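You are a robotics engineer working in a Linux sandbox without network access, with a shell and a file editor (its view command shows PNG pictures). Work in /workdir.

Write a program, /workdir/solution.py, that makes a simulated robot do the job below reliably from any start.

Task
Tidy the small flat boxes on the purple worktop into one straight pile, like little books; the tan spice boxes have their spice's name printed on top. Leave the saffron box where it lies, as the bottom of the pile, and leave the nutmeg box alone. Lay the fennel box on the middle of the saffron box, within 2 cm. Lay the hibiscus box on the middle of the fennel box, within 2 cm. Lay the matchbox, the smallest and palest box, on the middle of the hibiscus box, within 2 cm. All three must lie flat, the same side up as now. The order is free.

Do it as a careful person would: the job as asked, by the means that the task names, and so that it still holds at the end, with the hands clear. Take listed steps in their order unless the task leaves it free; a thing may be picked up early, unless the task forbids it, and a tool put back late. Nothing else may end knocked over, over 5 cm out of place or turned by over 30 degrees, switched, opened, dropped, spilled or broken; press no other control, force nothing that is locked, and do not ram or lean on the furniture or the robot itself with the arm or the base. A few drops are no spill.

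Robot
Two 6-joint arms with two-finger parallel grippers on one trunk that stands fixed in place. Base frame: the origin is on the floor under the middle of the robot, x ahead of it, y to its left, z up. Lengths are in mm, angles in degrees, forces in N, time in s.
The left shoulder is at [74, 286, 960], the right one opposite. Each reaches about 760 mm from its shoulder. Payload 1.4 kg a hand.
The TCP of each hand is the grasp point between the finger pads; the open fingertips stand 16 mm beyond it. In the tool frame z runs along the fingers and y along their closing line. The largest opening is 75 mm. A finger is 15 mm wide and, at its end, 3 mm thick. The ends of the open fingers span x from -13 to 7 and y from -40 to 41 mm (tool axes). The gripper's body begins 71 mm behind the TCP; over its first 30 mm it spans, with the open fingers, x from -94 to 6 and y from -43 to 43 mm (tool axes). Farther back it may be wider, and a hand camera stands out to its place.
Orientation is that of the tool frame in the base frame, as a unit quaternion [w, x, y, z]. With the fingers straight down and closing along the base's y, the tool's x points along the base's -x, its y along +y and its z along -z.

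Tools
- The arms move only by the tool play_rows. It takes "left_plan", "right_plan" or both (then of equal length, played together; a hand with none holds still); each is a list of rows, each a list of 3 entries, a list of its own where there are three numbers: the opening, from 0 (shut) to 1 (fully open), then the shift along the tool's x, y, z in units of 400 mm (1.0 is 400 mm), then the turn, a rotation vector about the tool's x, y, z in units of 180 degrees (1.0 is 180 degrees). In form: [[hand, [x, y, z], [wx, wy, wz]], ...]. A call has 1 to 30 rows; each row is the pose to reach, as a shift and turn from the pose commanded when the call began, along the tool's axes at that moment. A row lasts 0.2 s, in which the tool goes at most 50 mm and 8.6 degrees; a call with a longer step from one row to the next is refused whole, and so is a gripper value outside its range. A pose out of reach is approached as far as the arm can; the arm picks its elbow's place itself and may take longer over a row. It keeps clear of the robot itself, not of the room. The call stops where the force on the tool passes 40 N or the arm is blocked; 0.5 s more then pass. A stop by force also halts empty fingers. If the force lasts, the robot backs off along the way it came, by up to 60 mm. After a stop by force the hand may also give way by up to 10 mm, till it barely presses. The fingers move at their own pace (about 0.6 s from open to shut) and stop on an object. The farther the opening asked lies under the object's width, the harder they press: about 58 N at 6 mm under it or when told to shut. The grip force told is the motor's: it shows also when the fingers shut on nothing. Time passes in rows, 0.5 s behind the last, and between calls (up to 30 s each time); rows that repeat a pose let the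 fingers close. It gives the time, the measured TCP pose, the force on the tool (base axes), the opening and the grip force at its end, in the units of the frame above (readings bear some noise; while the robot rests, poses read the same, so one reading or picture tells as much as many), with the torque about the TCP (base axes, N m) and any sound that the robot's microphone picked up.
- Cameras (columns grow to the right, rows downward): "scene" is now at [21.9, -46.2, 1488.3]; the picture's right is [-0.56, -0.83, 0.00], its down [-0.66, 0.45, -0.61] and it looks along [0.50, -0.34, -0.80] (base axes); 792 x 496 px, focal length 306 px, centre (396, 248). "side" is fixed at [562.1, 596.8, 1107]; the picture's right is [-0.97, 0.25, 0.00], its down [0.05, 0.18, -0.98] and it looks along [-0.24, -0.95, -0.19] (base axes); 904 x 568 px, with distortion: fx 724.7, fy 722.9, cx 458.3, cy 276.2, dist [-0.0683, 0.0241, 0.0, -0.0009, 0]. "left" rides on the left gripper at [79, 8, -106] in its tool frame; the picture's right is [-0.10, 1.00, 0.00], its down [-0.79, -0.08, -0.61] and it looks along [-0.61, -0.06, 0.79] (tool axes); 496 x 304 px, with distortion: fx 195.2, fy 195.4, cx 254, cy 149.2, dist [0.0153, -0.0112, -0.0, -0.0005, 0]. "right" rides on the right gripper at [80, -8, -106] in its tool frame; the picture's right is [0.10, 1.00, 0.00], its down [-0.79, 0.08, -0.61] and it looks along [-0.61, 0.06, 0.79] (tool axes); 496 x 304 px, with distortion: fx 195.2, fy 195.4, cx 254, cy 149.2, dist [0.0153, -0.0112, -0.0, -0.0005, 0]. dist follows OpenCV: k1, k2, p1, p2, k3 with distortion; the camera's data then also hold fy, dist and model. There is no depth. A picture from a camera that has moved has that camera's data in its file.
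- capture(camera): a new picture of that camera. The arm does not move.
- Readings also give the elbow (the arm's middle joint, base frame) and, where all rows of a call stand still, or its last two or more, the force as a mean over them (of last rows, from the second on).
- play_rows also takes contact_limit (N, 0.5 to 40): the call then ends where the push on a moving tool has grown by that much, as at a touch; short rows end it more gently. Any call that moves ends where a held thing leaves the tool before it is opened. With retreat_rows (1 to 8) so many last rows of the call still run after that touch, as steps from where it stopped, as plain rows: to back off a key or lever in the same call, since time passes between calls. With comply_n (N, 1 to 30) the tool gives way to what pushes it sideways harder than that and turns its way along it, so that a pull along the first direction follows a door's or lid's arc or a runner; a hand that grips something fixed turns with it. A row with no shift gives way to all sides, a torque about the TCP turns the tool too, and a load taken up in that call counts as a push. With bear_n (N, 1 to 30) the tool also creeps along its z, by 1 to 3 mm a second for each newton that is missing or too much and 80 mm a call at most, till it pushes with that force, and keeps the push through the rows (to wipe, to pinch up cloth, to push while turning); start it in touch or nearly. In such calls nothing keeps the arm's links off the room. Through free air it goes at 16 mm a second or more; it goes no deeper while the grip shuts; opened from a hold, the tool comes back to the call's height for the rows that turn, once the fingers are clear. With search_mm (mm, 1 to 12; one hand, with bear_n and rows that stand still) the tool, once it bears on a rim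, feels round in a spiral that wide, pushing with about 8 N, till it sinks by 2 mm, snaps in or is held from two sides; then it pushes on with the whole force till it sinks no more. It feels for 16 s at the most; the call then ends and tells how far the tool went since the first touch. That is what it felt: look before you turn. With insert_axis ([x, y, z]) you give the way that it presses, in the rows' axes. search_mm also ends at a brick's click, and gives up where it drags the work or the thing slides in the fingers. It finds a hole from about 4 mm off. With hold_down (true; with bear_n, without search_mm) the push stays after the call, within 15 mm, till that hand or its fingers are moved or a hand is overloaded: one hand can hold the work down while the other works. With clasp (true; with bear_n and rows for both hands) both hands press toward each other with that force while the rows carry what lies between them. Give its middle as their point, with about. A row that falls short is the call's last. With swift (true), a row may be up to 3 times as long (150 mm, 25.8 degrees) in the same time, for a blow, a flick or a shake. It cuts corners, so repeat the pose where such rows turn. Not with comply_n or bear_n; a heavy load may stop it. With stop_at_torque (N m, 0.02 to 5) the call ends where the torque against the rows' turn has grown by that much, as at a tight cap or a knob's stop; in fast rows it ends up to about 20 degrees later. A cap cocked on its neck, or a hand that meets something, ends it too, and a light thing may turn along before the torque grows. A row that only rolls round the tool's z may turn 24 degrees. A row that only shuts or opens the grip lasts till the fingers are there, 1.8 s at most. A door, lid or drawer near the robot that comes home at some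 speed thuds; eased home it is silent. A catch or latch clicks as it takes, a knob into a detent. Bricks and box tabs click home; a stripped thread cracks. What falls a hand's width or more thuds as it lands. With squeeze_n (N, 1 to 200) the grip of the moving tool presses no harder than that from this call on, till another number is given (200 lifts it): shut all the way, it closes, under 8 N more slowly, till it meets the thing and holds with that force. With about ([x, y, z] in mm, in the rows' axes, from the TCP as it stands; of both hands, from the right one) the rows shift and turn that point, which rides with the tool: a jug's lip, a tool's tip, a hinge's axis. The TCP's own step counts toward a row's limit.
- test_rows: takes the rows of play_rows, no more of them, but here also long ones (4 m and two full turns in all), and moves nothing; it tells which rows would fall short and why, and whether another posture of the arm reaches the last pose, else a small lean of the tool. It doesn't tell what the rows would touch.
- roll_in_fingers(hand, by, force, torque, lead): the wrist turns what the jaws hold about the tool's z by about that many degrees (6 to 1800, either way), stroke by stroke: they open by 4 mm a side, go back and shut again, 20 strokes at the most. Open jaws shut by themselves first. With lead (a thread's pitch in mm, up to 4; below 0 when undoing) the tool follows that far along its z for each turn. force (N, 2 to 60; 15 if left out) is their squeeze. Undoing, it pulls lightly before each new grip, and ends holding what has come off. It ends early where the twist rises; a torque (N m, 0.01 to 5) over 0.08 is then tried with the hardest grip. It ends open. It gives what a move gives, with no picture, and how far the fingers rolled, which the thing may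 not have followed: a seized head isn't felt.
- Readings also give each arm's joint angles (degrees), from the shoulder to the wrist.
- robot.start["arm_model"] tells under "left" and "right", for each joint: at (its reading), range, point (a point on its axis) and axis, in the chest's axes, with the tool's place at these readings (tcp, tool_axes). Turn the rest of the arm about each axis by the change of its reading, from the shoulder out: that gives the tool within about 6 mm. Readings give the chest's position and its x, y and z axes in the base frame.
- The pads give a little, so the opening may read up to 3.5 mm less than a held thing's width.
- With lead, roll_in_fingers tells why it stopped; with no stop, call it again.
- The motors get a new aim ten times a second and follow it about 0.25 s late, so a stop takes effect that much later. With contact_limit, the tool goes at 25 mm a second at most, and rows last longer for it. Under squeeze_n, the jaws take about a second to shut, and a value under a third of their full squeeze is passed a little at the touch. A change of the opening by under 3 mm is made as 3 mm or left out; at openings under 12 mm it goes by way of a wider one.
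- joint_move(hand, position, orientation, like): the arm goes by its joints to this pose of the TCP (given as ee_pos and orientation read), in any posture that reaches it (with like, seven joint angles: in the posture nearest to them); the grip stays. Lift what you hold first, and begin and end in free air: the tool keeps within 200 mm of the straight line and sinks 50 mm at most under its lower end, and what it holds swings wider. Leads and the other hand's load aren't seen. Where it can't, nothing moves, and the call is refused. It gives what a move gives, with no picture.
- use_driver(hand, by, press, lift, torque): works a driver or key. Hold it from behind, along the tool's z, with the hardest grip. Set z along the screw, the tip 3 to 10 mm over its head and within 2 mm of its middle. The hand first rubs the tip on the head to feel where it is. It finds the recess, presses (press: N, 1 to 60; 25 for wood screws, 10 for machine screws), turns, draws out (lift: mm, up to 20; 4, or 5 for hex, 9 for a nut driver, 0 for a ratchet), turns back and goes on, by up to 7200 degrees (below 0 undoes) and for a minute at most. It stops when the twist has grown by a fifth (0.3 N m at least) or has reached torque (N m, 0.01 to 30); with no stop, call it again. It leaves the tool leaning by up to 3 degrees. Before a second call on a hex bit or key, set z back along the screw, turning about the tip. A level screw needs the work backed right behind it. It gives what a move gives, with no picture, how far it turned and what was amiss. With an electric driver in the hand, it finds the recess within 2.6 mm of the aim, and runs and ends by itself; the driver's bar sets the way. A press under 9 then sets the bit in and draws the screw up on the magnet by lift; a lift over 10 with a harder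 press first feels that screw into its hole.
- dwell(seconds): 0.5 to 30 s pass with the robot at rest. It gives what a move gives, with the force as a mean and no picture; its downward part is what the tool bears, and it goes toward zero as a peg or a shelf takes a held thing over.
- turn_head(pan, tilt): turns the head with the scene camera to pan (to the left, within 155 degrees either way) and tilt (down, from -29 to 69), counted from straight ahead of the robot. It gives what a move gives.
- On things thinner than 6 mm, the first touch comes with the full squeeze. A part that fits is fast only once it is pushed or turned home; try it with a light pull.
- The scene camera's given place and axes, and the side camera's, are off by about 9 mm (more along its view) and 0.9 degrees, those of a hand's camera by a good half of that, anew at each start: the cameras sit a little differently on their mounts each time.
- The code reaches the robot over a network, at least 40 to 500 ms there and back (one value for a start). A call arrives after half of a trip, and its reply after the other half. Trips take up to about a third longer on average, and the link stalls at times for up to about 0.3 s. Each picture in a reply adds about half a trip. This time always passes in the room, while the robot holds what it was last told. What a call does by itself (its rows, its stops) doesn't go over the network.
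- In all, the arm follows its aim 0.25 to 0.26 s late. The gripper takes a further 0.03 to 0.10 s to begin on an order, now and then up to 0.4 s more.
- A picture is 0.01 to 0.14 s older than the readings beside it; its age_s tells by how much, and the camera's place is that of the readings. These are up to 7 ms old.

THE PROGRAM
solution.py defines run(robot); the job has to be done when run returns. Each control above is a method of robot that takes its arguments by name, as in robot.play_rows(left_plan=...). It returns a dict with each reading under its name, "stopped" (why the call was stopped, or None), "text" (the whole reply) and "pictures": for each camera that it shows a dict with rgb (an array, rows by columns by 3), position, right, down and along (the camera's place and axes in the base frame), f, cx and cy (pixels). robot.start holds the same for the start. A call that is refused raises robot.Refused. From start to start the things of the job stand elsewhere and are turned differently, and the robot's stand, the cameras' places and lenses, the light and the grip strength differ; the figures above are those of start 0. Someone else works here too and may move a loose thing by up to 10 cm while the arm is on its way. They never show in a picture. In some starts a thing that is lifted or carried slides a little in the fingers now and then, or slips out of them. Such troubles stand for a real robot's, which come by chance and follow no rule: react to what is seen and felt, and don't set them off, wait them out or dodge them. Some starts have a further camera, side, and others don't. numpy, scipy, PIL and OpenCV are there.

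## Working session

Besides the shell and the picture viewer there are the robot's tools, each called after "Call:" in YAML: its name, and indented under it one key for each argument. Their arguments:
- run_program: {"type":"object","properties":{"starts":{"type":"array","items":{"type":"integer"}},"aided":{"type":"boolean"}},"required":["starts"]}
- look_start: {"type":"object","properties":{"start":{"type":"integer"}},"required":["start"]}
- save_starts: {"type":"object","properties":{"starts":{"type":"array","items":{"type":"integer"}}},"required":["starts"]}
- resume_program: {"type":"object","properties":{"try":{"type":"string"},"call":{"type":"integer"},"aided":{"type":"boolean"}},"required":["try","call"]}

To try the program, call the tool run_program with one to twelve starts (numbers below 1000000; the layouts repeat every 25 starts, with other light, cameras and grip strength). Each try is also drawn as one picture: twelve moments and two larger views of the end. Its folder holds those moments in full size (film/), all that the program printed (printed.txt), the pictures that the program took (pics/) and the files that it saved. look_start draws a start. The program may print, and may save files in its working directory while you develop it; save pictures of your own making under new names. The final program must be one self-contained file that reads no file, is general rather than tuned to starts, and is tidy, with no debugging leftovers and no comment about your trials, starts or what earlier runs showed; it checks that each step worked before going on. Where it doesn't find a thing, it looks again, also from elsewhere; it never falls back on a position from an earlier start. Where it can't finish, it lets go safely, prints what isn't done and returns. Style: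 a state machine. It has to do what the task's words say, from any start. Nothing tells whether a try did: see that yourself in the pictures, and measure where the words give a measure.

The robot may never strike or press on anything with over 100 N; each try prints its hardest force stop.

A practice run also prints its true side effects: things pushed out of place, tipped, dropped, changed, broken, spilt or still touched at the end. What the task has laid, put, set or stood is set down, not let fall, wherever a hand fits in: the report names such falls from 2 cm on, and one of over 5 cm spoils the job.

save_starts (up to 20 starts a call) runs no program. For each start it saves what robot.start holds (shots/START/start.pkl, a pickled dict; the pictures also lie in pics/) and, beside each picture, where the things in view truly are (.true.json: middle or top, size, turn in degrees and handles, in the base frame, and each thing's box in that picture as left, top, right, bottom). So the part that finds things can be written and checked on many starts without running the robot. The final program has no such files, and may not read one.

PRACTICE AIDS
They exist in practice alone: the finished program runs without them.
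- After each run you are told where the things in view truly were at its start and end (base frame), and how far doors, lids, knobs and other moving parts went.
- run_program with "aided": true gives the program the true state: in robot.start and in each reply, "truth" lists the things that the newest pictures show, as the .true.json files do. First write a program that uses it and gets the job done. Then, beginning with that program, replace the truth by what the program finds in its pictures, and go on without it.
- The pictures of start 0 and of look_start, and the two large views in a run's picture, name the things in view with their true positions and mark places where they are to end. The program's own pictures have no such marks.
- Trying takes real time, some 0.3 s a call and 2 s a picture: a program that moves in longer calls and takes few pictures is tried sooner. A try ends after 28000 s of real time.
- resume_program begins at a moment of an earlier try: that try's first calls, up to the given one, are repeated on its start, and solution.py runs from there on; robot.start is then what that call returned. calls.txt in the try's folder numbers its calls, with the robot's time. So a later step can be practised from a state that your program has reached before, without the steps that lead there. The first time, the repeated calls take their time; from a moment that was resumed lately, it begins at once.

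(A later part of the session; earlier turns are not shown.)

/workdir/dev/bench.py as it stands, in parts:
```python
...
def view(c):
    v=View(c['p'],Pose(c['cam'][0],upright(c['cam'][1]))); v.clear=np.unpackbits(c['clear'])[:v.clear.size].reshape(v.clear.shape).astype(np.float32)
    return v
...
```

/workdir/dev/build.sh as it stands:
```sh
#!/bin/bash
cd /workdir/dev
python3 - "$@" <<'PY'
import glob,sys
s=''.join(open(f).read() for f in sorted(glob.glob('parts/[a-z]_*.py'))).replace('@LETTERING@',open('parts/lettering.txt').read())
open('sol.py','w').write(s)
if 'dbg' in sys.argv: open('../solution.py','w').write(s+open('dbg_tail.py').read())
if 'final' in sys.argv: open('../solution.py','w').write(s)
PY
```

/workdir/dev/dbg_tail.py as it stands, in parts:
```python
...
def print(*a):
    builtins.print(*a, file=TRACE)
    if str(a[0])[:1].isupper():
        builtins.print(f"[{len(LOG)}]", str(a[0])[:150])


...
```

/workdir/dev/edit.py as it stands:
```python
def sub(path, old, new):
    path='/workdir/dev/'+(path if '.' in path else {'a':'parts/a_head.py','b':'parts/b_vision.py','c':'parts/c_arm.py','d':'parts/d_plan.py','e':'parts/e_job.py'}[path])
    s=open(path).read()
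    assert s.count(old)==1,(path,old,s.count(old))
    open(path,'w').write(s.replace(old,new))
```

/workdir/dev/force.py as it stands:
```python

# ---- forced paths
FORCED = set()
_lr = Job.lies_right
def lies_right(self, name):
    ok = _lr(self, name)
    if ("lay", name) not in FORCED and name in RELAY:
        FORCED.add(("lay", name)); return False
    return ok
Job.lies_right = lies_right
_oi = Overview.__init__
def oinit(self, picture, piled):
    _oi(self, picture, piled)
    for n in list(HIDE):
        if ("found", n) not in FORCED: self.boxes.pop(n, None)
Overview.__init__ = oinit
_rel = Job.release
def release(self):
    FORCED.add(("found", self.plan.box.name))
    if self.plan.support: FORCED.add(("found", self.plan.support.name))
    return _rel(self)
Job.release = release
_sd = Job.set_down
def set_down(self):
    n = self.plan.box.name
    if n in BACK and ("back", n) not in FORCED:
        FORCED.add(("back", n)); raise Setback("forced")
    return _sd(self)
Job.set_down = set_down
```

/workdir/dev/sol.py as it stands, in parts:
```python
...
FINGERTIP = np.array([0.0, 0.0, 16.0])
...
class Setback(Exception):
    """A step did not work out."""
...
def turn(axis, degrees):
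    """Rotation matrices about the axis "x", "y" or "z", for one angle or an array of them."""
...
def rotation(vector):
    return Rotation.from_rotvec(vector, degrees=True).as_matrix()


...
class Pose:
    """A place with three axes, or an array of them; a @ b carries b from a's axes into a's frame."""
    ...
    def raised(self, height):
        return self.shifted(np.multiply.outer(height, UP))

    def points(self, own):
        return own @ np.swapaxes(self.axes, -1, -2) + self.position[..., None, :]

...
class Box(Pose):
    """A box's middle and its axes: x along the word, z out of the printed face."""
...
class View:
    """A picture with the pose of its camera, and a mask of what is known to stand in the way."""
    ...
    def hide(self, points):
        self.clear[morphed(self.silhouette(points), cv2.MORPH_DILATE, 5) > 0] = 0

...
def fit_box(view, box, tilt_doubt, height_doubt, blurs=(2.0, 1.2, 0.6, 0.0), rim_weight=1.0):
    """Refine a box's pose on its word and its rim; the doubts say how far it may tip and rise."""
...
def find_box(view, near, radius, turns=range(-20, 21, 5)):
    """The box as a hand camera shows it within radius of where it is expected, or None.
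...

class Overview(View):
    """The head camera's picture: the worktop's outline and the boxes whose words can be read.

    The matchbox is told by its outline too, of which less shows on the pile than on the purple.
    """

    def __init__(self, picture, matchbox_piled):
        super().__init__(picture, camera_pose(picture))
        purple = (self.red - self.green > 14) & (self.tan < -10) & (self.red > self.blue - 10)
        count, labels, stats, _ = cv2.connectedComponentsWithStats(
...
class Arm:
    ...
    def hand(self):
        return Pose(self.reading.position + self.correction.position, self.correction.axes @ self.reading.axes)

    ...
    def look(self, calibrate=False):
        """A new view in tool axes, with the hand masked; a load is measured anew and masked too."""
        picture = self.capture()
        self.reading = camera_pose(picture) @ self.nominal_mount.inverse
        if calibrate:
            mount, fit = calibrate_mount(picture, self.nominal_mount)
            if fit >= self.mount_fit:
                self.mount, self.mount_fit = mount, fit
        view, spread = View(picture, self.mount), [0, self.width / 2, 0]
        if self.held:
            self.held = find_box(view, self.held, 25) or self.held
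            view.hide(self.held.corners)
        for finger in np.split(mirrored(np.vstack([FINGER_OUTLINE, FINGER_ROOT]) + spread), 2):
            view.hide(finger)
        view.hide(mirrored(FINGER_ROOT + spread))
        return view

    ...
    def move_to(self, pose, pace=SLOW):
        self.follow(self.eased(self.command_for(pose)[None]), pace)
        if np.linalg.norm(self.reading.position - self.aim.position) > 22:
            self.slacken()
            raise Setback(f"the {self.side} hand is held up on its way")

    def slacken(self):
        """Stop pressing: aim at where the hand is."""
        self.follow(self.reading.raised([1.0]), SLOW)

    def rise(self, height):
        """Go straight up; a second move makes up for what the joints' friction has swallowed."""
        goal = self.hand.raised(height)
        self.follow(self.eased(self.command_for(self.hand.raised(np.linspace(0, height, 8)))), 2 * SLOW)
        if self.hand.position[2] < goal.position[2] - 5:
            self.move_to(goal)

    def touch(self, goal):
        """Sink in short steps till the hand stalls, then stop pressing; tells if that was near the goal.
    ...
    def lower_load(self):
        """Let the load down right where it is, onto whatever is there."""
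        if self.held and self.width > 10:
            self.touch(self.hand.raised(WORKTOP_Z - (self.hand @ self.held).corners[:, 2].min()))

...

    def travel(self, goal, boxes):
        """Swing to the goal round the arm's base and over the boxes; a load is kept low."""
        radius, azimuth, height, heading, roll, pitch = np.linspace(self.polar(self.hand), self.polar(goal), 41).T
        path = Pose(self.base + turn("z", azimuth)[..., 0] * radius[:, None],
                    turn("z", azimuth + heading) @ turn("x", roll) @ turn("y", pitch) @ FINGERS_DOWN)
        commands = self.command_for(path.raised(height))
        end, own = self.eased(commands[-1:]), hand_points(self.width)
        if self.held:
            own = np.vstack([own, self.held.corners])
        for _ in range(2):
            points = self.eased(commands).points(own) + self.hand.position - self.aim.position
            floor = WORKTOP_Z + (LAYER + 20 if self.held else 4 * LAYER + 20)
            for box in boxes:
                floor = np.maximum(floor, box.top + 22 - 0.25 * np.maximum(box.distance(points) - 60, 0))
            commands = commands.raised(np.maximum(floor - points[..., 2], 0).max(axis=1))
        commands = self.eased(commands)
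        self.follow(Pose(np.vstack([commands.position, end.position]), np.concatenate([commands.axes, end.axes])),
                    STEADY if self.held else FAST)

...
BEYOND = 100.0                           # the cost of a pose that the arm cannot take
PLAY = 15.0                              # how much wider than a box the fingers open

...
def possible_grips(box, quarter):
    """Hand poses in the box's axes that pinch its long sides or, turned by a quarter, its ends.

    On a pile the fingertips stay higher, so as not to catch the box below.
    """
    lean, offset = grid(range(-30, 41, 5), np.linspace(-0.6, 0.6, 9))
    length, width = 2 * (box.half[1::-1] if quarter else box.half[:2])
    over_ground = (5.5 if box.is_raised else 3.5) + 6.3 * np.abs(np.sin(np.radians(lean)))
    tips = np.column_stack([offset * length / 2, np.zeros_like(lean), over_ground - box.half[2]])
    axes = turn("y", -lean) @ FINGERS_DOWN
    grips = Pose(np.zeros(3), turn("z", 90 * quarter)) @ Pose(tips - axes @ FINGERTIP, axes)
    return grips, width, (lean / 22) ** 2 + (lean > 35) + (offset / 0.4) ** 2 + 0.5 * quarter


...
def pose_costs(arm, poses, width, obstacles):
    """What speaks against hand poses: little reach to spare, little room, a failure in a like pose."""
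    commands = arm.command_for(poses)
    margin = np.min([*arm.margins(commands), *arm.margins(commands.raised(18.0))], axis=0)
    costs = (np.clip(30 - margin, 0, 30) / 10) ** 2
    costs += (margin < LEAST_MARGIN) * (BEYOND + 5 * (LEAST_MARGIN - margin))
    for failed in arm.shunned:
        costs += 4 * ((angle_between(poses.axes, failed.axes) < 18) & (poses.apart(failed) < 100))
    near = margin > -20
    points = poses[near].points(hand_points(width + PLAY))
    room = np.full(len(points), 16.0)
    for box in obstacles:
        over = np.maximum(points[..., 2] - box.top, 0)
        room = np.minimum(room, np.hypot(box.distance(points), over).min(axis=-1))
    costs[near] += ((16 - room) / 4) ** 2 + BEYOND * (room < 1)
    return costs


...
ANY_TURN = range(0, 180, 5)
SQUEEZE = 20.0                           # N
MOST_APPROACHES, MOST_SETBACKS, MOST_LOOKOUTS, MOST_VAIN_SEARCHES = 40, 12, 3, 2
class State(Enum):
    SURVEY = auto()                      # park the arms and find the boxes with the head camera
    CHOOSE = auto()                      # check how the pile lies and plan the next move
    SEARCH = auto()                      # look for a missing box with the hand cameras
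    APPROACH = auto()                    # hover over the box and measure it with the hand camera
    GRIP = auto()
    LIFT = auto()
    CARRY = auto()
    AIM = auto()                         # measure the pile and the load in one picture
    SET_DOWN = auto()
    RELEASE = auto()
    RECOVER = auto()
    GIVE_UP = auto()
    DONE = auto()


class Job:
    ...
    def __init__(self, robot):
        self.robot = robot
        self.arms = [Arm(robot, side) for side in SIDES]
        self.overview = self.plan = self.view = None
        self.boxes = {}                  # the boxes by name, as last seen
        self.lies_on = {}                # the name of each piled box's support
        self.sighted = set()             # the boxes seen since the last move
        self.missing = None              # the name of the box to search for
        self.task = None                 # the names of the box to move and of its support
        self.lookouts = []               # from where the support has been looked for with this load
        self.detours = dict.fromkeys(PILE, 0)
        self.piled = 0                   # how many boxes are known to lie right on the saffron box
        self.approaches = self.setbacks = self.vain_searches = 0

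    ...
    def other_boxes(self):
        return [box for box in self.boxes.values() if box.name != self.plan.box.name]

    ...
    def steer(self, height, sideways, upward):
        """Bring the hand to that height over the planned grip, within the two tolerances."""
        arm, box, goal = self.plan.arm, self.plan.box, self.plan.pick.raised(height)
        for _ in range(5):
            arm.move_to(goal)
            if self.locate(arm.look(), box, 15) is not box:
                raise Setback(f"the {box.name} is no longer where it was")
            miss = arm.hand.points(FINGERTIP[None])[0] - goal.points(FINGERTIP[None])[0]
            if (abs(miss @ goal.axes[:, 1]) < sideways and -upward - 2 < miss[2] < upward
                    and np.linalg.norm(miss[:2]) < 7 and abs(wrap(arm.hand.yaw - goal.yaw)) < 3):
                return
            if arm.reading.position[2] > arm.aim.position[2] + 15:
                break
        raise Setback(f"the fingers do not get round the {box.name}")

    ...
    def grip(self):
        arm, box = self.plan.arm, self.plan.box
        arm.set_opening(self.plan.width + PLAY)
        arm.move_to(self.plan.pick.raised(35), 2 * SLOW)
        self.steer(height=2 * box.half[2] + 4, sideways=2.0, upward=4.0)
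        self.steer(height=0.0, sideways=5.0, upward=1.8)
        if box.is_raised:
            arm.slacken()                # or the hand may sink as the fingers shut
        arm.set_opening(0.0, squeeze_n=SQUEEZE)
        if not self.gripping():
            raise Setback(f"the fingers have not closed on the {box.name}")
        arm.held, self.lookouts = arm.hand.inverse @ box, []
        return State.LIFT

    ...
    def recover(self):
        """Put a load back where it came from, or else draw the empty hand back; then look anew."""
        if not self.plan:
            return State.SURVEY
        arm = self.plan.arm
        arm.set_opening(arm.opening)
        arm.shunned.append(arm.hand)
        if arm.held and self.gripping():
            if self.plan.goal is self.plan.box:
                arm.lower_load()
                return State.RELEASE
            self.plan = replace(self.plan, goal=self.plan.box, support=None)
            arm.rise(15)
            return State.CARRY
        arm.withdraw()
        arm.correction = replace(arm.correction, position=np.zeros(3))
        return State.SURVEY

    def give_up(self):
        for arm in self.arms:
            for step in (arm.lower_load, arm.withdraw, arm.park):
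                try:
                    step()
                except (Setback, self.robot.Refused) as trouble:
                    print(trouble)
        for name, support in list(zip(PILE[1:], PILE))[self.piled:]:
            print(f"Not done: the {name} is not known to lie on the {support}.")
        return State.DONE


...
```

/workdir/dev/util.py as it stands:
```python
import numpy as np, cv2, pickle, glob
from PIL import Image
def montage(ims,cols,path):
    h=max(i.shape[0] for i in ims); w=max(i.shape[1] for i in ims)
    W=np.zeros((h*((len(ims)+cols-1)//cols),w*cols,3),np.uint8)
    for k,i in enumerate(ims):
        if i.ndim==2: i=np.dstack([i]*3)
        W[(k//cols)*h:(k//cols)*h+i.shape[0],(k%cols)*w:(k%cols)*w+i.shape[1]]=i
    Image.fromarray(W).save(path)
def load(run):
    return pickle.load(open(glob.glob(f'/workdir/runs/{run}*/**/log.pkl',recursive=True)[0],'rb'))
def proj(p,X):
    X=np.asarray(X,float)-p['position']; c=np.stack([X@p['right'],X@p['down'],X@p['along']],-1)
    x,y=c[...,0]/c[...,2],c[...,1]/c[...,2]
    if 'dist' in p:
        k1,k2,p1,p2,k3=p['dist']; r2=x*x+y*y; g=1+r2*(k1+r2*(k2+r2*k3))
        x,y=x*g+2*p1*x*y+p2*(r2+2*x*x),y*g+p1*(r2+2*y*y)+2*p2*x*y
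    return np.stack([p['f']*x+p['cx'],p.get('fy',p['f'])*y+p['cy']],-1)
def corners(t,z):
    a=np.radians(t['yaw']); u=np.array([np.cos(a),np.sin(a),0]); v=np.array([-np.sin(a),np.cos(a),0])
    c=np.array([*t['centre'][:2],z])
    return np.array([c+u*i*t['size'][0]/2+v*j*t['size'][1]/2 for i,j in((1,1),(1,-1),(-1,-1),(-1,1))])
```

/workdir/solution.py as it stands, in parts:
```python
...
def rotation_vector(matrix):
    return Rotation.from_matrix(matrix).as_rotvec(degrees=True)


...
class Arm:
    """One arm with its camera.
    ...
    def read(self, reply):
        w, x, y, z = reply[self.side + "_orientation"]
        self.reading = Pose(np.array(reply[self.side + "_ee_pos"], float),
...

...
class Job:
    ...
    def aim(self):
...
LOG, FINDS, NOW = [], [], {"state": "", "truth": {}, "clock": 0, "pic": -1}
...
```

```bash
cd /workdir/dev; cat > /tmp/e.py <<'E'
import sys; sys.path.insert(0,'/workdir/dev')
from edit import sub
sub('b','''class Overview(View):
''','''def find_load(view, held):
    """The box in the grip, or None. The pads set it straight, but it may slide and pivot between them."""
    across = held.axes[:, np.abs(held.axes[1, :2]).argmax()]
    squaring = rotation(np.degrees(np.cross(across * np.sign(across[1]), [0, 1, 0])))
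    held = replace(held, position=held.position * [1, 0, 1], axes=squaring @ held.axes)
    box = find_box(view, held, 25)
    if box:
        return box
    fits = [fit_box(view, Pose(FINGERTIP - pivot @ FINGERTIP, pivot) @ held, tilt_doubt=6, height_doubt=15)
            for pivot in turn("y", (-12, 0, 12))]
    box = max(fits, key=lambda fit: fit.score + fit.rim)
    return box if box.score + box.rim > 1.05 else None


class Overview(View):
''')
sub('c','''            self.held = find_box(view, self.held, 25) or self.held
            view.hide(self.held.corners)
''','''            load = find_load(view, self.held)
            if not load:
                raise Setback(f"the {self.held.name} has turned in the grip")
            self.held = load
            view.hide(load.corners)
''')
sub('c','''    def travel(self, goal, boxes):
        """Swing to the goal round the arm's base and over the boxes; a load is kept low."""
''','''    def travel(self, goal, boxes, spare=0.0):
        """Swing to the goal round the arm's base, with some height to spare over the boxes; a load is kept low."""
''')
sub('c','''            commands = commands.raised(np.maximum(floor - points[..., 2], 0).max(axis=1))
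''','''            commands = commands.raised(np.maximum(floor + spare - points[..., 2], 0).max(axis=1))
''')
sub('d','(offset / 0.4) ** 2','(offset / 0.28) ** 2')
sub('d','''    for failed in arm.shunned:
''','''    costs += BEYOND * (-poses.axes[..., 2, 2] < np.cos(np.radians(MOST_LEAN)))
    for failed in arm.shunned:
''')
sub('d','''PLAY = 15.0 ''','''MOST_LEAN = 52.0                         # any more, and the hand's camera comes close to the worktop
PLAY = 15.0 ''')
sub('e','SQUEEZE = 20.0 ','SQUEEZE = 30.0 ')
sub('e','''        for _ in range(5):
            arm.move_to(goal)''','''        for _ in range(8):
            arm.move_to(goal)''')
sub('e','''        if box.is_raised:
            arm.slacken()                # or the hand may sink as the fingers shut
''','''        arm.slacken()                    # or the hand may jump as the fingers shut
''')
sub('e','''        arm.held, self.lookouts = arm.hand.inverse @ box, []
''','''        arm.held, self.lookouts, self.correction_at_grip = arm.hand.inverse @ box, [], arm.correction
''')
sub('e','''        self.overview = self.plan = self.view = None
''','''        self.overview = self.plan = self.view = self.correction_at_grip = None
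''')
sub('e','''    RECOVER = auto()
''','''    RECOVER = auto()                     # decide how to go on after a setback
    PUT_BACK = auto()                    # set the load down where it came from
''')
sub('e','''        """Put a load back where it came from, or else draw the empty hand back; then look anew."""
        if not self.plan:''','''        if not self.plan:''')
sub('e','''            if self.plan.goal is self.plan.box:
                arm.lower_load()
                return State.RELEASE
            self.plan = replace(self.plan, goal=self.plan.box, support=None)
            arm.rise(15)
            return State.CARRY
''','''            if self.plan.goal is not self.plan.box:
                return State.PUT_BACK
            arm.lower_load()             # even putting it back has failed
            return State.RELEASE
''')
sub('e','''    def give_up(self):
''','''    def put_back(self):
        """The load may hang askew, so it travels higher; it levels itself as it comes down."""
        arm, pick = self.plan.arm, self.plan.pick
        self.plan = replace(self.plan, goal=self.plan.box, support=None)
        arm.rise(20)
        arm.correction = self.correction_at_grip
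        arm.travel(pick.raised(40), self.other_boxes(), spare=20.0)
        arm.move_to(pick.raised(14))
        arm.touch(pick)
        return State.RELEASE

    def give_up(self):
''')
E
python3 /tmp/e.py; ./build.sh dbg; cat > load_exp.py <<'E'
import pickle,time
from util import *
from sol import *
cv2.setNumThreads(1)
np.set_printoptions(precision=1,suppress=True,linewidth=200)
C=pickle.load(open('loads.pkl','rb'))
import sys
for run,pic,state,name,near,res,cam,p,tilt in C[int(sys.argv[1])::2]:
    v=View(p,Pose(*cam)); b=find_load(v,Box(*near,name))
    if not b or not res: print(run,pic,name,tilt,b and (b.position,round(b.score,2),round(b.rim,2))); continue
    d=np.linalg.norm(b.position-res[0]); a=np.degrees(np.arccos(min(1,b.axes[:,2]@res[1][:,2])))
    if d>1.5 or a>2: print('diff',run,pic,name,b.position-res[0],round(a,1),round(b.score,2),round(res[2],2))
E
export OMP_NUM_THREADS=1 OPENBLAS_NUM_THREADS=1; python3 load_exp.py 0 & python3 load_exp.py 1; wait
```

```text
016_start129 60 hibiscus box 3 (array([-3.4,  0.4, 14.4]), np.float64(0.56), np.float64(0.71))
016_start131 126 hibiscus box 38 None
016_start100 16 fennel box 11 (array([ 5.3,  0.1, 22.8]), np.float64(0.69), np.float64(0.99))
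016_start129 62 hibiscus box 2 (array([-3.6,  0.4, 14.6]), np.float64(0.72), np.float64(0.5))
016_start131 124 hibiscus box 38 None
016_start131 132 hibiscus box 33 None
016_start131 201 fennel box 2 (array([-5.3,  0.1, 19.3]), np.float64(0.76), np.float64(0.54))
```

```bash
cd /workdir/dev; python3 - <<'E'
from edit import sub
sub('b','box.score + box.rim > 1.05','box.score + box.rim > 0.95')
E
cat >> force.py <<'E'
import os
RNG = np.random.default_rng(int.from_bytes(os.urandom(4), "little"))
WHEN = {}
_p2 = Arm.play
def play2(self, poses, **o):
    if self.held and self.opening == 0 and self.held.name in DROP and ("drop", self.held.name) not in FORCED:
        when = WHEN.setdefault(self.held.name, RNG.choice(["carry", "aim", "aim"]))
        n = len(poses.position)
        if NOW["state"] == when and n >= 3:
            FORCED.add(("drop", self.held.name))
            k = int(RNG.integers(max(3, n // 3), n + 1))
            steps = self.aim.inverse @ poses[:k]
            rows = [[float(i >= k - 3), (s / 400).tolist(), (w / 180).tolist()] for i, (s, w) in enumerate(zip(steps.position, rotation_vector(steps.axes)))]
            self.read(self.robot.play_rows(**{self.side + "_plan": rows})); self.aim = self.reading
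            raise Setback(f"forced drop in row {k} of {n}")
    return _p2(self, poses, **o)
Arm.play = play2
E
./build.sh dbg; cat force.py >> ../solution.py; echo 'RELAY=("hibiscus box",); HIDE=(); BACK=("fennel box","matchbox"); DROP=()' >> ../solution.py
sed -i 's/if n in BACK and ("back", n) not in FORCED:/if (n in BACK or self.plan.box.is_raised and BACK) and ("back", n) not in FORCED:/' ../solution.py force.py
```

```text
(no output)
```

Call:
run_program:
  starts: [76,85]
  aided: true

```text
start 76: the program ran to its end; ended at 482 s after 272 calls; force stops 0; side effects: none; picture: runs/017_start76/film.png
truly, at the start (base frame, mm): fennel box middle [451.0, 41.0, 833.0], turned -90.0 degrees; saffron box middle [580.0, 260.0, 833.0], turned -19.0 degrees; hibiscus box middle [398.0, 211.0, 833.0], turned -90.0 degrees; matchbox middle [476.0, 152.0, 832.0], turned -164.0 degrees; nutmeg box middle [640.0, 155.0, 833.0], turned -90.0 degrees
truly, at the end (base frame, mm): fennel box middle [585.0, 261.0, 849.0], turned -18.0 degrees; saffron box middle [581.0, 260.0, 833.0], turned -19.0 degrees; hibiscus box middle [593.0, 264.0, 865.0], turned -18.0 degrees; matchbox middle [499.0, 296.0, 832.0], turned -19.0 degrees
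truly, parts that move: oven knob turns from 0 (shut) to 210 (open) degrees: 0 at the start, 0 to 0 on the way, 0 at the end; cooker gas valve turns from 0 (shut) to 90 (open) degrees: 0 at the start, 0 to 0 on the way, 0 at the end; left corner cupboard door turns from 0 (shut) to 100 (open) degrees: 0 at the start, 0 to 0 on the way, 0 at the end
[24] SET_DOWN: forced
[72] The fennel box lies 2 mm from the middle of the saffron box.
[104] The hibiscus box lies 2 mm from the middle of the fennel box.
[104] The hibiscus box is laid anew.
[126] SET_DOWN: forced
[143] The hibiscus box lies 7 mm from the middle of the fennel box.
[159] SET_DOWN: forced
[175] The hibiscus box lies 7 mm from the middle of the fennel box.
[239] The matchbox is not to be seen lying face up.
[267] The matchbox is not to be seen lying face up.
[272] Not done: the matchbox is not known to lie on the hibiscus box.
calls 272 clock 481.6 setbacks 3 detours 0

start 85: the program ran to its end; ended at 390 s after 229 calls; force stops 0; side effects: none; picture: runs/017_start85/film.png
truly, at the start (base frame, mm): fennel box middle [550.0, -272.0, 833.0], turned -90.0 degrees; saffron box middle [587.0, -111.0, 833.0], turned 92.0 degrees; hibiscus box middle [463.0, -17.0, 833.0], turned -90.0 degrees; matchbox middle [428.0, -292.0, 832.0], turned 162.0 degrees; nutmeg box middle [690.0, -146.0, 833.0], turned -90.0 degrees
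truly, at the end (base frame, mm): fennel box middle [590.0, -108.0, 849.0], turned -91.0 degrees; saffron box middle [588.0, -110.0, 833.0], turned 92.0 degrees; hibiscus box middle [589.0, -112.0, 865.0], turned -94.0 degrees; matchbox middle [587.0, -111.0, 880.0], turned -95.0 degrees; oven knob middle [372.0, 668.0, 734.0], turned to 0.0 degrees (shut 0.0, open 210.0); front right burner knob middle [372.0, 755.0, 734.0], turned to 0.0 degrees (shut 0.0, open 160.0)
truly, parts that move: front right burner knob turns from 0 (shut) to 160 (open) degrees: 0 at the start, 0 to 0 on the way, 0 at the end; oven knob turns from 0 (shut) to 210 (open) degrees: 0 at the start, 0 to 0 on the way, 0 at the end; cooker gas valve turns from 0 (shut) to 90 (open) degrees: 0 at the start, 0 to 0 on the way, 0 at the end; middle corner cupboard door turns from 0 (shut) to 100 (open) degrees: 0 at the start, 0 to 0 on the way, 0 at the end
[22] SET_DOWN: forced
[70] The fennel box lies 4 mm from the middle of the saffron box.
[102] The hibiscus box lies 4 mm from the middle of the fennel box.
[102] The hibiscus box is laid anew.
[117] SET_DOWN: forced
[136] The hibiscus box lies 5 mm from the middle of the fennel box.
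[142] GRIP: the matchbox is no longer where it was
[149] The hibiscus box lies 5 mm from the middle of the fennel box.
[173] SET_DOWN: forced
[189] The hibiscus box lies 5 mm from the middle of the fennel box.
[229] The matchbox lies 3 mm from the middle of the hibiscus box.
[229] The pile is done.
calls 229 clock 389.4 setbacks 4 detours 0
```

```bash
cd /workdir/dev; ./build.sh dbg; cat force.py >> ../solution.py; echo 'RELAY=(); HIDE=(); BACK=(); DROP=PILE' >> ../solution.py
```

```text
(no output)
```

Call:
run_program:
  starts: [77,78,80,82,84,86,88,89]
  aided: true

```text
start 77: the program ran to its end; ended at 409 s after 197 calls; force stops 0; side effects: none; picture: runs/018_start77/film.png
truly, at the start (base frame, mm): fennel box middle [359.0, 89.0, 833.0], turned -90.0 degrees; saffron box middle [537.0, 122.0, 833.0], turned -35.0 degrees; hibiscus box middle [424.0, 402.0, 833.0], turned -90.0 degrees; matchbox middle [439.0, 260.0, 832.0], turned 158.0 degrees; nutmeg box middle [590.0, 222.0, 833.0], turned -90.0 degrees; heater adapter cord middle [588.0, -509.0, 1296.0]
truly, at the end (base frame, mm): fennel box middle [535.0, 120.0, 849.0], turned -35.0 degrees; saffron box middle [538.0, 122.0, 833.0], turned -36.0 degrees; hibiscus box middle [494.0, 66.0, 833.0], turned 146.0 degrees; matchbox middle [439.0, 260.0, 832.0], turned 158.0 degrees; nutmeg box middle [590.0, 222.0, 833.0], turned -90.0 degrees
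truly, parts that move: middle corner cupboard door turns from 0 (shut) to 100 (open) degrees: 0 at the start, 0 to 0 on the way, 0 at the end; cooker gas valve turns from 0 (shut) to 90 (open) degrees: 0 at the start, 0 to 0 on the way, 0 at the end; left corner cupboard door turns from 0 (shut) to 100 (open) degrees: 0 at the start, 0 to 0 on the way, 0 at the end
[20] CARRY: forced drop in row 6 of 12
[61] The fennel box lies 9 mm from the middle of the saffron box.
[77] AIM: forced drop in row 3 of 5
[83] The fennel box lies 7 mm from the middle of the saffron box.
[85] APPROACH: no grip brings the hibiscus box to the pile
[92] The fennel box lies 7 mm from the middle of the saffron box.
[94] APPROACH: no grip brings the hibiscus box to the pile
[100] The fennel box lies 10 mm from the middle of the saffron box.
[102] APPROACH: no grip brings the hibiscus box to the pile
[109] The fennel box lies 7 mm from the middle of the saffron box.
[111] APPROACH: no grip brings the hibiscus box to the pile
[117] The fennel box lies 7 mm from the middle of the saffron box.
[119] APPROACH: no grip brings the hibiscus box to the pile
[126] The fennel box lies 7 mm from the middle of the saffron box.
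[130] APPROACH: no grip brings the hibiscus box to the pile
[136] The fennel box lies 10 mm from the middle of the saffron box.
[140] APPROACH: no grip brings the hibiscus box to the pile
[147] The fennel box lies 7 mm from the middle of the saffron box.
[153] APPROACH: no grip brings the hibiscus box to the pile
[160] The fennel box lies 9 mm from the middle of the saffron box.
[174] APPROACH: no grip brings the hibiscus box to the pile
[180] The fennel box lies 10 mm from the middle of the saffron box.
[182] APPROACH: no grip brings the hibiscus box to the pile
[188] The fennel box lies 10 mm from the middle of the saffron box.
[192] APPROACH: no grip brings the hibiscus box to the pile
[197] Not done: the hibiscus box is not known to lie on the fennel box.
[197] Not done: the matchbox is not known to lie on the hibiscus box.
calls 197 clock 409.4 setbacks 13 detours 0

start 78: the program ran to its end; ended at 289 s after 179 calls; force stops 0; side effects: none; picture: runs/018_start78/film.png
truly, at the start (base frame, mm): fennel box middle [417.0, -196.0, 833.0], turned -90.0 degrees; saffron box middle [515.0, -132.0, 833.0], turned -153.0 degrees; hibiscus box middle [427.0, 89.0, 833.0], turned -90.0 degrees; matchbox middle [411.0, -27.0, 832.0], turned 65.0 degrees; nutmeg box middle [590.0, 22.0, 833.0], turned -90.0 degrees
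truly, at the end (base frame, mm): fennel box middle [521.0, -132.0, 849.0], turned -155.0 degrees; saffron box middle [517.0, -132.0, 833.0], turned -153.0 degrees; hibiscus box middle [519.0, -132.0, 865.0], turned -155.0 degrees; matchbox middle [521.0, -137.0, 880.0], turned -145.0 degrees; oven knob middle [272.0, 768.0, 734.0], turned to 0.0 degrees (shut 0.0, open 210.0); heater adapter cord middle [588.0, -509.0, 1296.0]
truly, parts that move: oven knob turns from 0 (shut) to 210 (open) degrees: 0 at the start, 0 to 0 on the way, 0 at the end; middle corner cupboard door turns from 0 (shut) to 100 (open) degrees: 0 at the start, 0 to 0 on the way, 0 at the end
[21] AIM: forced drop in row 5 of 7
[60] The fennel box lies 3 mm from the middle of the saffron box.
[76] AIM: forced drop in row 3 of 6
[82] The fennel box lies 3 mm from the middle of the saffron box.
[119] The hibiscus box lies 3 mm from the middle of the fennel box.
[132] CARRY: forced drop in row 6 of 10
[138] The hibiscus box lies 3 mm from the middle of the fennel box.
[179] The matchbox lies 7 mm from the middle of the hibiscus box.
[179] The pile is done.
calls 179 clock 288.8 setbacks 3 detours 0

start 80: the program ran to its end; ended at 551 s after 340 calls; force stops 0; side effects: none; picture: runs/018_start80/film.png
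truly, at the start (base frame, mm): fennel box middle [547.0, -407.0, 833.0], turned -90.0 degrees; saffron box middle [534.0, -152.0, 833.0], turned -85.0 degrees; hibiscus box middle [379.0, -45.0, 833.0], turned -90.0 degrees; matchbox middle [453.0, -168.0, 832.0], turned 133.0 degrees
truly, at the end (base frame, mm): fennel box middle [527.0, -146.0, 849.0], turned -85.0 degrees; saffron box middle [535.0, -151.0, 833.0], turned -85.0 degrees; hibiscus box middle [526.0, -150.0, 865.0], turned 92.0 degrees; matchbox middle [526.0, -153.0, 880.0], turned 93.0 degrees; oven knob middle [322.0, 718.0, 734.0], turned to 0.0 degrees (shut 0.0, open 210.0)
truly, parts that move: oven knob turns from 0 (shut) to 210 (open) degrees: 0 at the start, 0 to 0 on the way, 0 at the end; cooker gas valve turns from 0 (shut) to 90 (open) degrees: 0 at the start, 0 to 0 on the way, 0 at the end; middle corner cupboard door turns from 0 (shut) to 100 (open) degrees: 0 at the start, 0 to 0 on the way, 0 at the end
[56] AIM: forced drop in row 6 of 7
[135] The fennel box lies 10 mm from the middle of the saffron box.
[155] AIM: forced drop in row 8 of 9
[197] The fennel box lies 13 mm from the middle of the saffron box.
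[243] The hibiscus box lies 11 mm from the middle of the fennel box.
[263] AIM: forced drop in row 6 of 7
[279] The hibiscus box lies 13 mm from the middle of the fennel box.
[325] The matchbox lies 46 mm from the middle of the hibiscus box.
[325] The matchbox is laid anew.
[334] APPROACH: no grip brings the matchbox to the pile
[340] The matchbox lies 12 mm from the middle of the hibiscus box.
[340] The pile is done.
calls 340 clock 550.8 setbacks 4 detours 0

start 82: the program ran to its end; ended at 338 s after 232 calls; force stops 0; side effects: none; picture: runs/018_start82/film.png
truly, at the start (base frame, mm): fennel box middle [567.0, -146.0, 833.0], turned -90.0 degrees; saffron box middle [509.0, -29.0, 833.0], turned 178.0 degrees; hibiscus box middle [424.0, 226.0, 833.0], turned -90.0 degrees; matchbox middle [422.0, 74.0, 832.0], turned 155.0 degrees; nutmeg box middle [690.0, 34.0, 833.0], turned -90.0 degrees
truly, at the end (base frame, mm): fennel box middle [513.0, -30.0, 849.0], turned 178.0 degrees; saffron box middle [510.0, -29.0, 833.0], turned 178.0 degrees; hibiscus box middle [512.0, -28.0, 865.0], turned 0.0 degrees; matchbox middle [511.0, -27.0, 880.0], turned -178.0 degrees; oven knob middle [372.0, 768.0, 734.0], turned to 0.0 degrees (shut 0.0, open 210.0)
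truly, parts that move: oven knob turns from 0 (shut) to 210 (open) degrees: 0 at the start, 0 to 0 on the way, 0 at the end; middle corner cupboard door turns from 0 (shut) to 100 (open) degrees: 0 at the start, 0 to 0 on the way, 0 at the end; left corner cupboard door turns from 0 (shut) to 100 (open) degrees: 0 at the start, 0 to 0 on the way, 0 at the end
[25] AIM: forced drop in row 3 of 6
[63] The fennel box lies 0 mm from the middle of the saffron box.
[79] AIM: forced drop in row 3 of 5
[85] The fennel box lies 3 mm from the middle of the saffron box.
[127] The hibiscus box lies 0 mm from the middle of the fennel box.
[143] AIM: forced drop in row 3 of 3
[155] The matchbox lies 23 mm from the middle of the hibiscus box.
[155] The matchbox is laid anew.
[166] LIFT: the right arm was stopped: stopped in row 3 (right hand): the held thing left the tool; the commanded pose is now the measured one
[172] The matchbox lies 23 mm from the middle of the hibiscus box.
[172] The matchbox is laid anew.
[199] The hibiscus box lies 3 mm from the middle of the fennel box.
[232] The matchbox lies 0 mm from the middle of the hibiscus box.
[232] The pile is done.
calls 232 clock 337.5 setbacks 4 detours 1

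start 84: the program ran to its end; ended at 431 s after 256 calls; force stops 0; side effects: none; picture: runs/018_start84/film.png
truly, at the start (base frame, mm): fennel box middle [536.0, -177.0, 833.0], turned -90.0 degrees; saffron box middle [546.0, 31.0, 833.0], turned -175.0 degrees; hibiscus box middle [486.0, 270.0, 833.0], turned -90.0 degrees; matchbox middle [401.0, 33.0, 832.0], turned -112.0 degrees; nutmeg box middle [695.0, 80.0, 833.0], turned -90.0 degrees
truly, at the end (base frame, mm): fennel box middle [552.0, 38.0, 849.0], turned -173.0 degrees; saffron box middle [549.0, 37.0, 833.0], turned -173.0 degrees; hibiscus box middle [552.0, 35.0, 865.0], turned -174.0 degrees; matchbox middle [550.0, 32.0, 880.0], turned 5.0 degrees; oven knob middle [322.0, 768.0, 734.0], turned to 0.0 degrees (shut 0.0, open 210.0)
truly, parts that move: cooker gas valve turns from 0 (shut) to 90 (open) degrees: 0 at the start, 0 to 0 on the way, 0 at the end; oven knob turns from 0 (shut) to 210 (open) degrees: 0 at the start, 0 to 0 on the way, 0 at the end; middle corner cupboard door turns from 0 (shut) to 100 (open) degrees: 0 at the start, 0 to 0 on the way, 0 at the end
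[21] CARRY: the right arm was stopped: stopped in row 13 (right hand): the held thing left the tool; the commanded pose is now the measured one
[44] AIM: forced drop in row 5 of 6
[66] GRIP: the fennel box is no longer where it was
[92] CARRY: the right arm was stopped: stopped in row 6 (right hand): the held thing left the tool; the commanded pose is now the measured one
[134] The fennel box lies 0 mm from the middle of the saffron box.
[152] CARRY: forced drop in row 13 of 17
[158] The fennel box lies 0 mm from the middle of the saffron box.
[187] The hibiscus box lies 3 mm from the middle of the fennel box.
[205] AIM: forced drop in row 4 of 5
[211] The hibiscus box lies 3 mm from the middle of the fennel box.
[256] The matchbox lies 5 mm from the middle of the hibiscus box.
[256] The pile is done.
calls 256 clock 430.3 setbacks 6 detours 0

start 86: the program ran to its end; ended at 720 s after 439 calls; force stops 0; side effects: none; picture: runs/018_start86/film.png
truly, at the start (base frame, mm): fennel box middle [498.0, -128.0, 833.0], turned -90.0 degrees; saffron box middle [492.0, 50.0, 833.0], turned -17.0 degrees; hibiscus box middle [561.0, 183.0, 833.0], turned -90.0 degrees; matchbox middle [382.0, 100.0, 832.0], turned -75.0 degrees; nutmeg box middle [640.0, 75.0, 833.0], turned -90.0 degrees
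truly, at the end (base frame, mm): fennel box middle [493.0, 48.0, 849.0], turned 164.0 degrees; saffron box middle [493.0, 50.0, 833.0], turned -17.0 degrees; hibiscus box middle [491.0, 52.0, 865.0], turned -16.0 degrees; matchbox middle [444.0, 75.0, 851.0], turned -15.0 degrees; oven knob middle [322.0, 668.0, 734.0], turned to 0.0 degrees (shut 0.0, open 210.0)
truly, parts that move: oven knob turns from 0 (shut) to 210 (open) degrees: 0 at the start, 0 to 0 on the way, 0 at the end; front right burner knob turns from 0 (shut) to 160 (open) degrees: 0 at the start, 0 to 0 on the way, 0 at the end; middle corner cupboard door turns from 0 (shut) to 100 (open) degrees: 0 at the start, 0 to 0 on the way, 0 at the end; cooker gas valve turns from 0 (shut) to 90 (open) degrees: 0 at the start, 0 to 0 on the way, 0 at the end
[23] CARRY: forced drop in row 9 of 22
[62] The fennel box lies 3 mm from the middle of the saffron box.
[80] AIM: forced drop in row 4 of 7
[86] The fennel box lies 3 mm from the middle of the saffron box.
[117] The hibiscus box lies 2 mm from the middle of the fennel box.
[145] AIM: forced drop in row 7 of 7
[160] The hibiscus box lies 12 mm from the middle of the fennel box.
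[163] APPROACH: the matchbox is not where it was seen
[183] The hibiscus box lies 15 mm from the middle of the fennel box.
[183] The hibiscus box is laid anew.
[223] The fennel box lies 12 mm from the middle of the saffron box.
[278] The hibiscus box lies 3 mm from the middle of the fennel box.
[282] APPROACH: the matchbox is not where it was seen
[303] The hibiscus box lies 2 mm from the middle of the fennel box.
[305] APPROACH: the matchbox is not where it was seen
[337] The matchbox is not to be seen lying face up.
[354] The hibiscus box lies 4 mm from the middle of the fennel box.
[356] APPROACH: the matchbox is not where it was seen
[377] The hibiscus box lies 2 mm from the middle of the fennel box.
[380] APPROACH: the matchbox is not where it was seen
[400] The hibiscus box lies 4 mm from the middle of the fennel box.
[402] APPROACH: the matchbox is not where it was seen
[434] The matchbox is not to be seen lying face up.
[439] Not done: the matchbox is not known to lie on the hibiscus box.
calls 439 clock 720.5 setbacks 9 detours 1

start 88: the program ran to its end; ended at 307 s after 205 calls; force stops 0; side effects: none; picture: runs/018_start88/film.png
truly, at the start (base frame, mm): fennel box middle [411.0, -46.0, 833.0], turned -90.0 degrees; saffron box middle [541.0, 180.0, 833.0], turned -34.0 degrees; hibiscus box middle [544.0, 409.0, 833.0], turned -90.0 degrees; matchbox middle [476.0, 277.0, 832.0], turned -91.0 degrees; nutmeg box middle [640.0, 205.0, 833.0], turned -90.0 degrees
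truly, at the end (base frame, mm): fennel box middle [545.0, 180.0, 849.0], turned -33.0 degrees; saffron box middle [542.0, 179.0, 833.0], turned -33.0 degrees; hibiscus box middle [545.0, 179.0, 865.0], turned 146.0 degrees; matchbox middle [544.0, 177.0, 880.0], turned 146.0 degrees; oven knob middle [322.0, 718.0, 734.0], turned to 0.0 degrees (shut 0.0, open 210.0)
truly, parts that move: oven knob turns from 0 (shut) to 210 (open) degrees: 0 at the start, 0 to 0 on the way, 0 at the end; middle corner cupboard door turns from 0 (shut) to 100 (open) degrees: 0 at the start, 0 to 0 on the way, 0 at the end; cooker gas valve turns from 0 (shut) to 90 (open) degrees: 0 at the start, 0 to 0 on the way, 0 at the end; left corner cupboard door turns from 0 (shut) to 100 (open) degrees: 0 at the start, 0 to 0 on the way, 0 at the end
[22] AIM: forced drop in row 4 of 8
[67] The fennel box lies 0 mm from the middle of the saffron box.
[83] CARRY: forced drop in row 21 of 25
[95] The hibiscus box lies 26 mm from the middle of the fennel box.
[95] The hibiscus box is laid anew.
[123] The fennel box lies 6 mm from the middle of the saffron box.
[150] The hibiscus box lies 0 mm from the middle of the fennel box.
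[165] CARRY: forced drop in row 11 of 14
[171] The hibiscus box lies 0 mm from the middle of the fennel box.
[205] The matchbox lies 2 mm from the middle of the hibiscus box.
[205] The pile is done.
calls 205 clock 306.5 setbacks 3 detours 1

start 89: the program ran to its end; ended at 402 s after 251 calls; force stops 0; side effects: none; picture: runs/018_start89/film.png
truly, at the start (base frame, mm): fennel box middle [430.0, -310.0, 833.0], turned -90.0 degrees; saffron box middle [516.0, 69.0, 833.0], turned -10.0 degrees; hibiscus box middle [508.0, 164.0, 833.0], turned -90.0 degrees; matchbox middle [512.0, -100.0, 832.0], turned -152.0 degrees; nutmeg box middle [640.0, -43.0, 833.0], turned -90.0 degrees
truly, at the end (base frame, mm): fennel box middle [515.0, 68.0, 849.0], turned -11.0 degrees; saffron box middle [516.0, 69.0, 833.0], turned -10.0 degrees; hibiscus box middle [521.0, 73.0, 865.0], turned -11.0 degrees; matchbox middle [520.0, 72.0, 880.0], turned -10.0 degrees
truly, parts that move: oven knob turns from 0 (shut) to 210 (open) degrees: 0 at the start, 0 to 0 on the way, 0 at the end; middle corner cupboard door turns from 0 (shut) to 100 (open) degrees: 0 at the start, 0 to 0 on the way, 0 at the end; cooker gas valve turns from 0 (shut) to 90 (open) degrees: 0 at the start, 0 to 0 on the way, 0 at the end
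[49] AIM: forced drop in row 4 of 7
[118] The fennel box lies 4 mm from the middle of the saffron box.
[138] AIM: forced drop in row 7 of 7
[151] The hibiscus box lies 7 mm from the middle of the fennel box.
[171] AIM: forced drop in row 3 of 3
[183] The matchbox lies 34 mm from the middle of the hibiscus box.
[183] The matchbox is laid anew.
[213] The hibiscus box lies 7 mm from the middle of the fennel box.
[219] GRIP: the matchbox is no longer where it was
[225] The hibiscus box lies 7 mm from the middle of the fennel box.
[251] The matchbox lies 2 mm from the middle of the hibiscus box.
[251] The pile is done.
calls 251 clock 402.2 setbacks 4 detours 2
```

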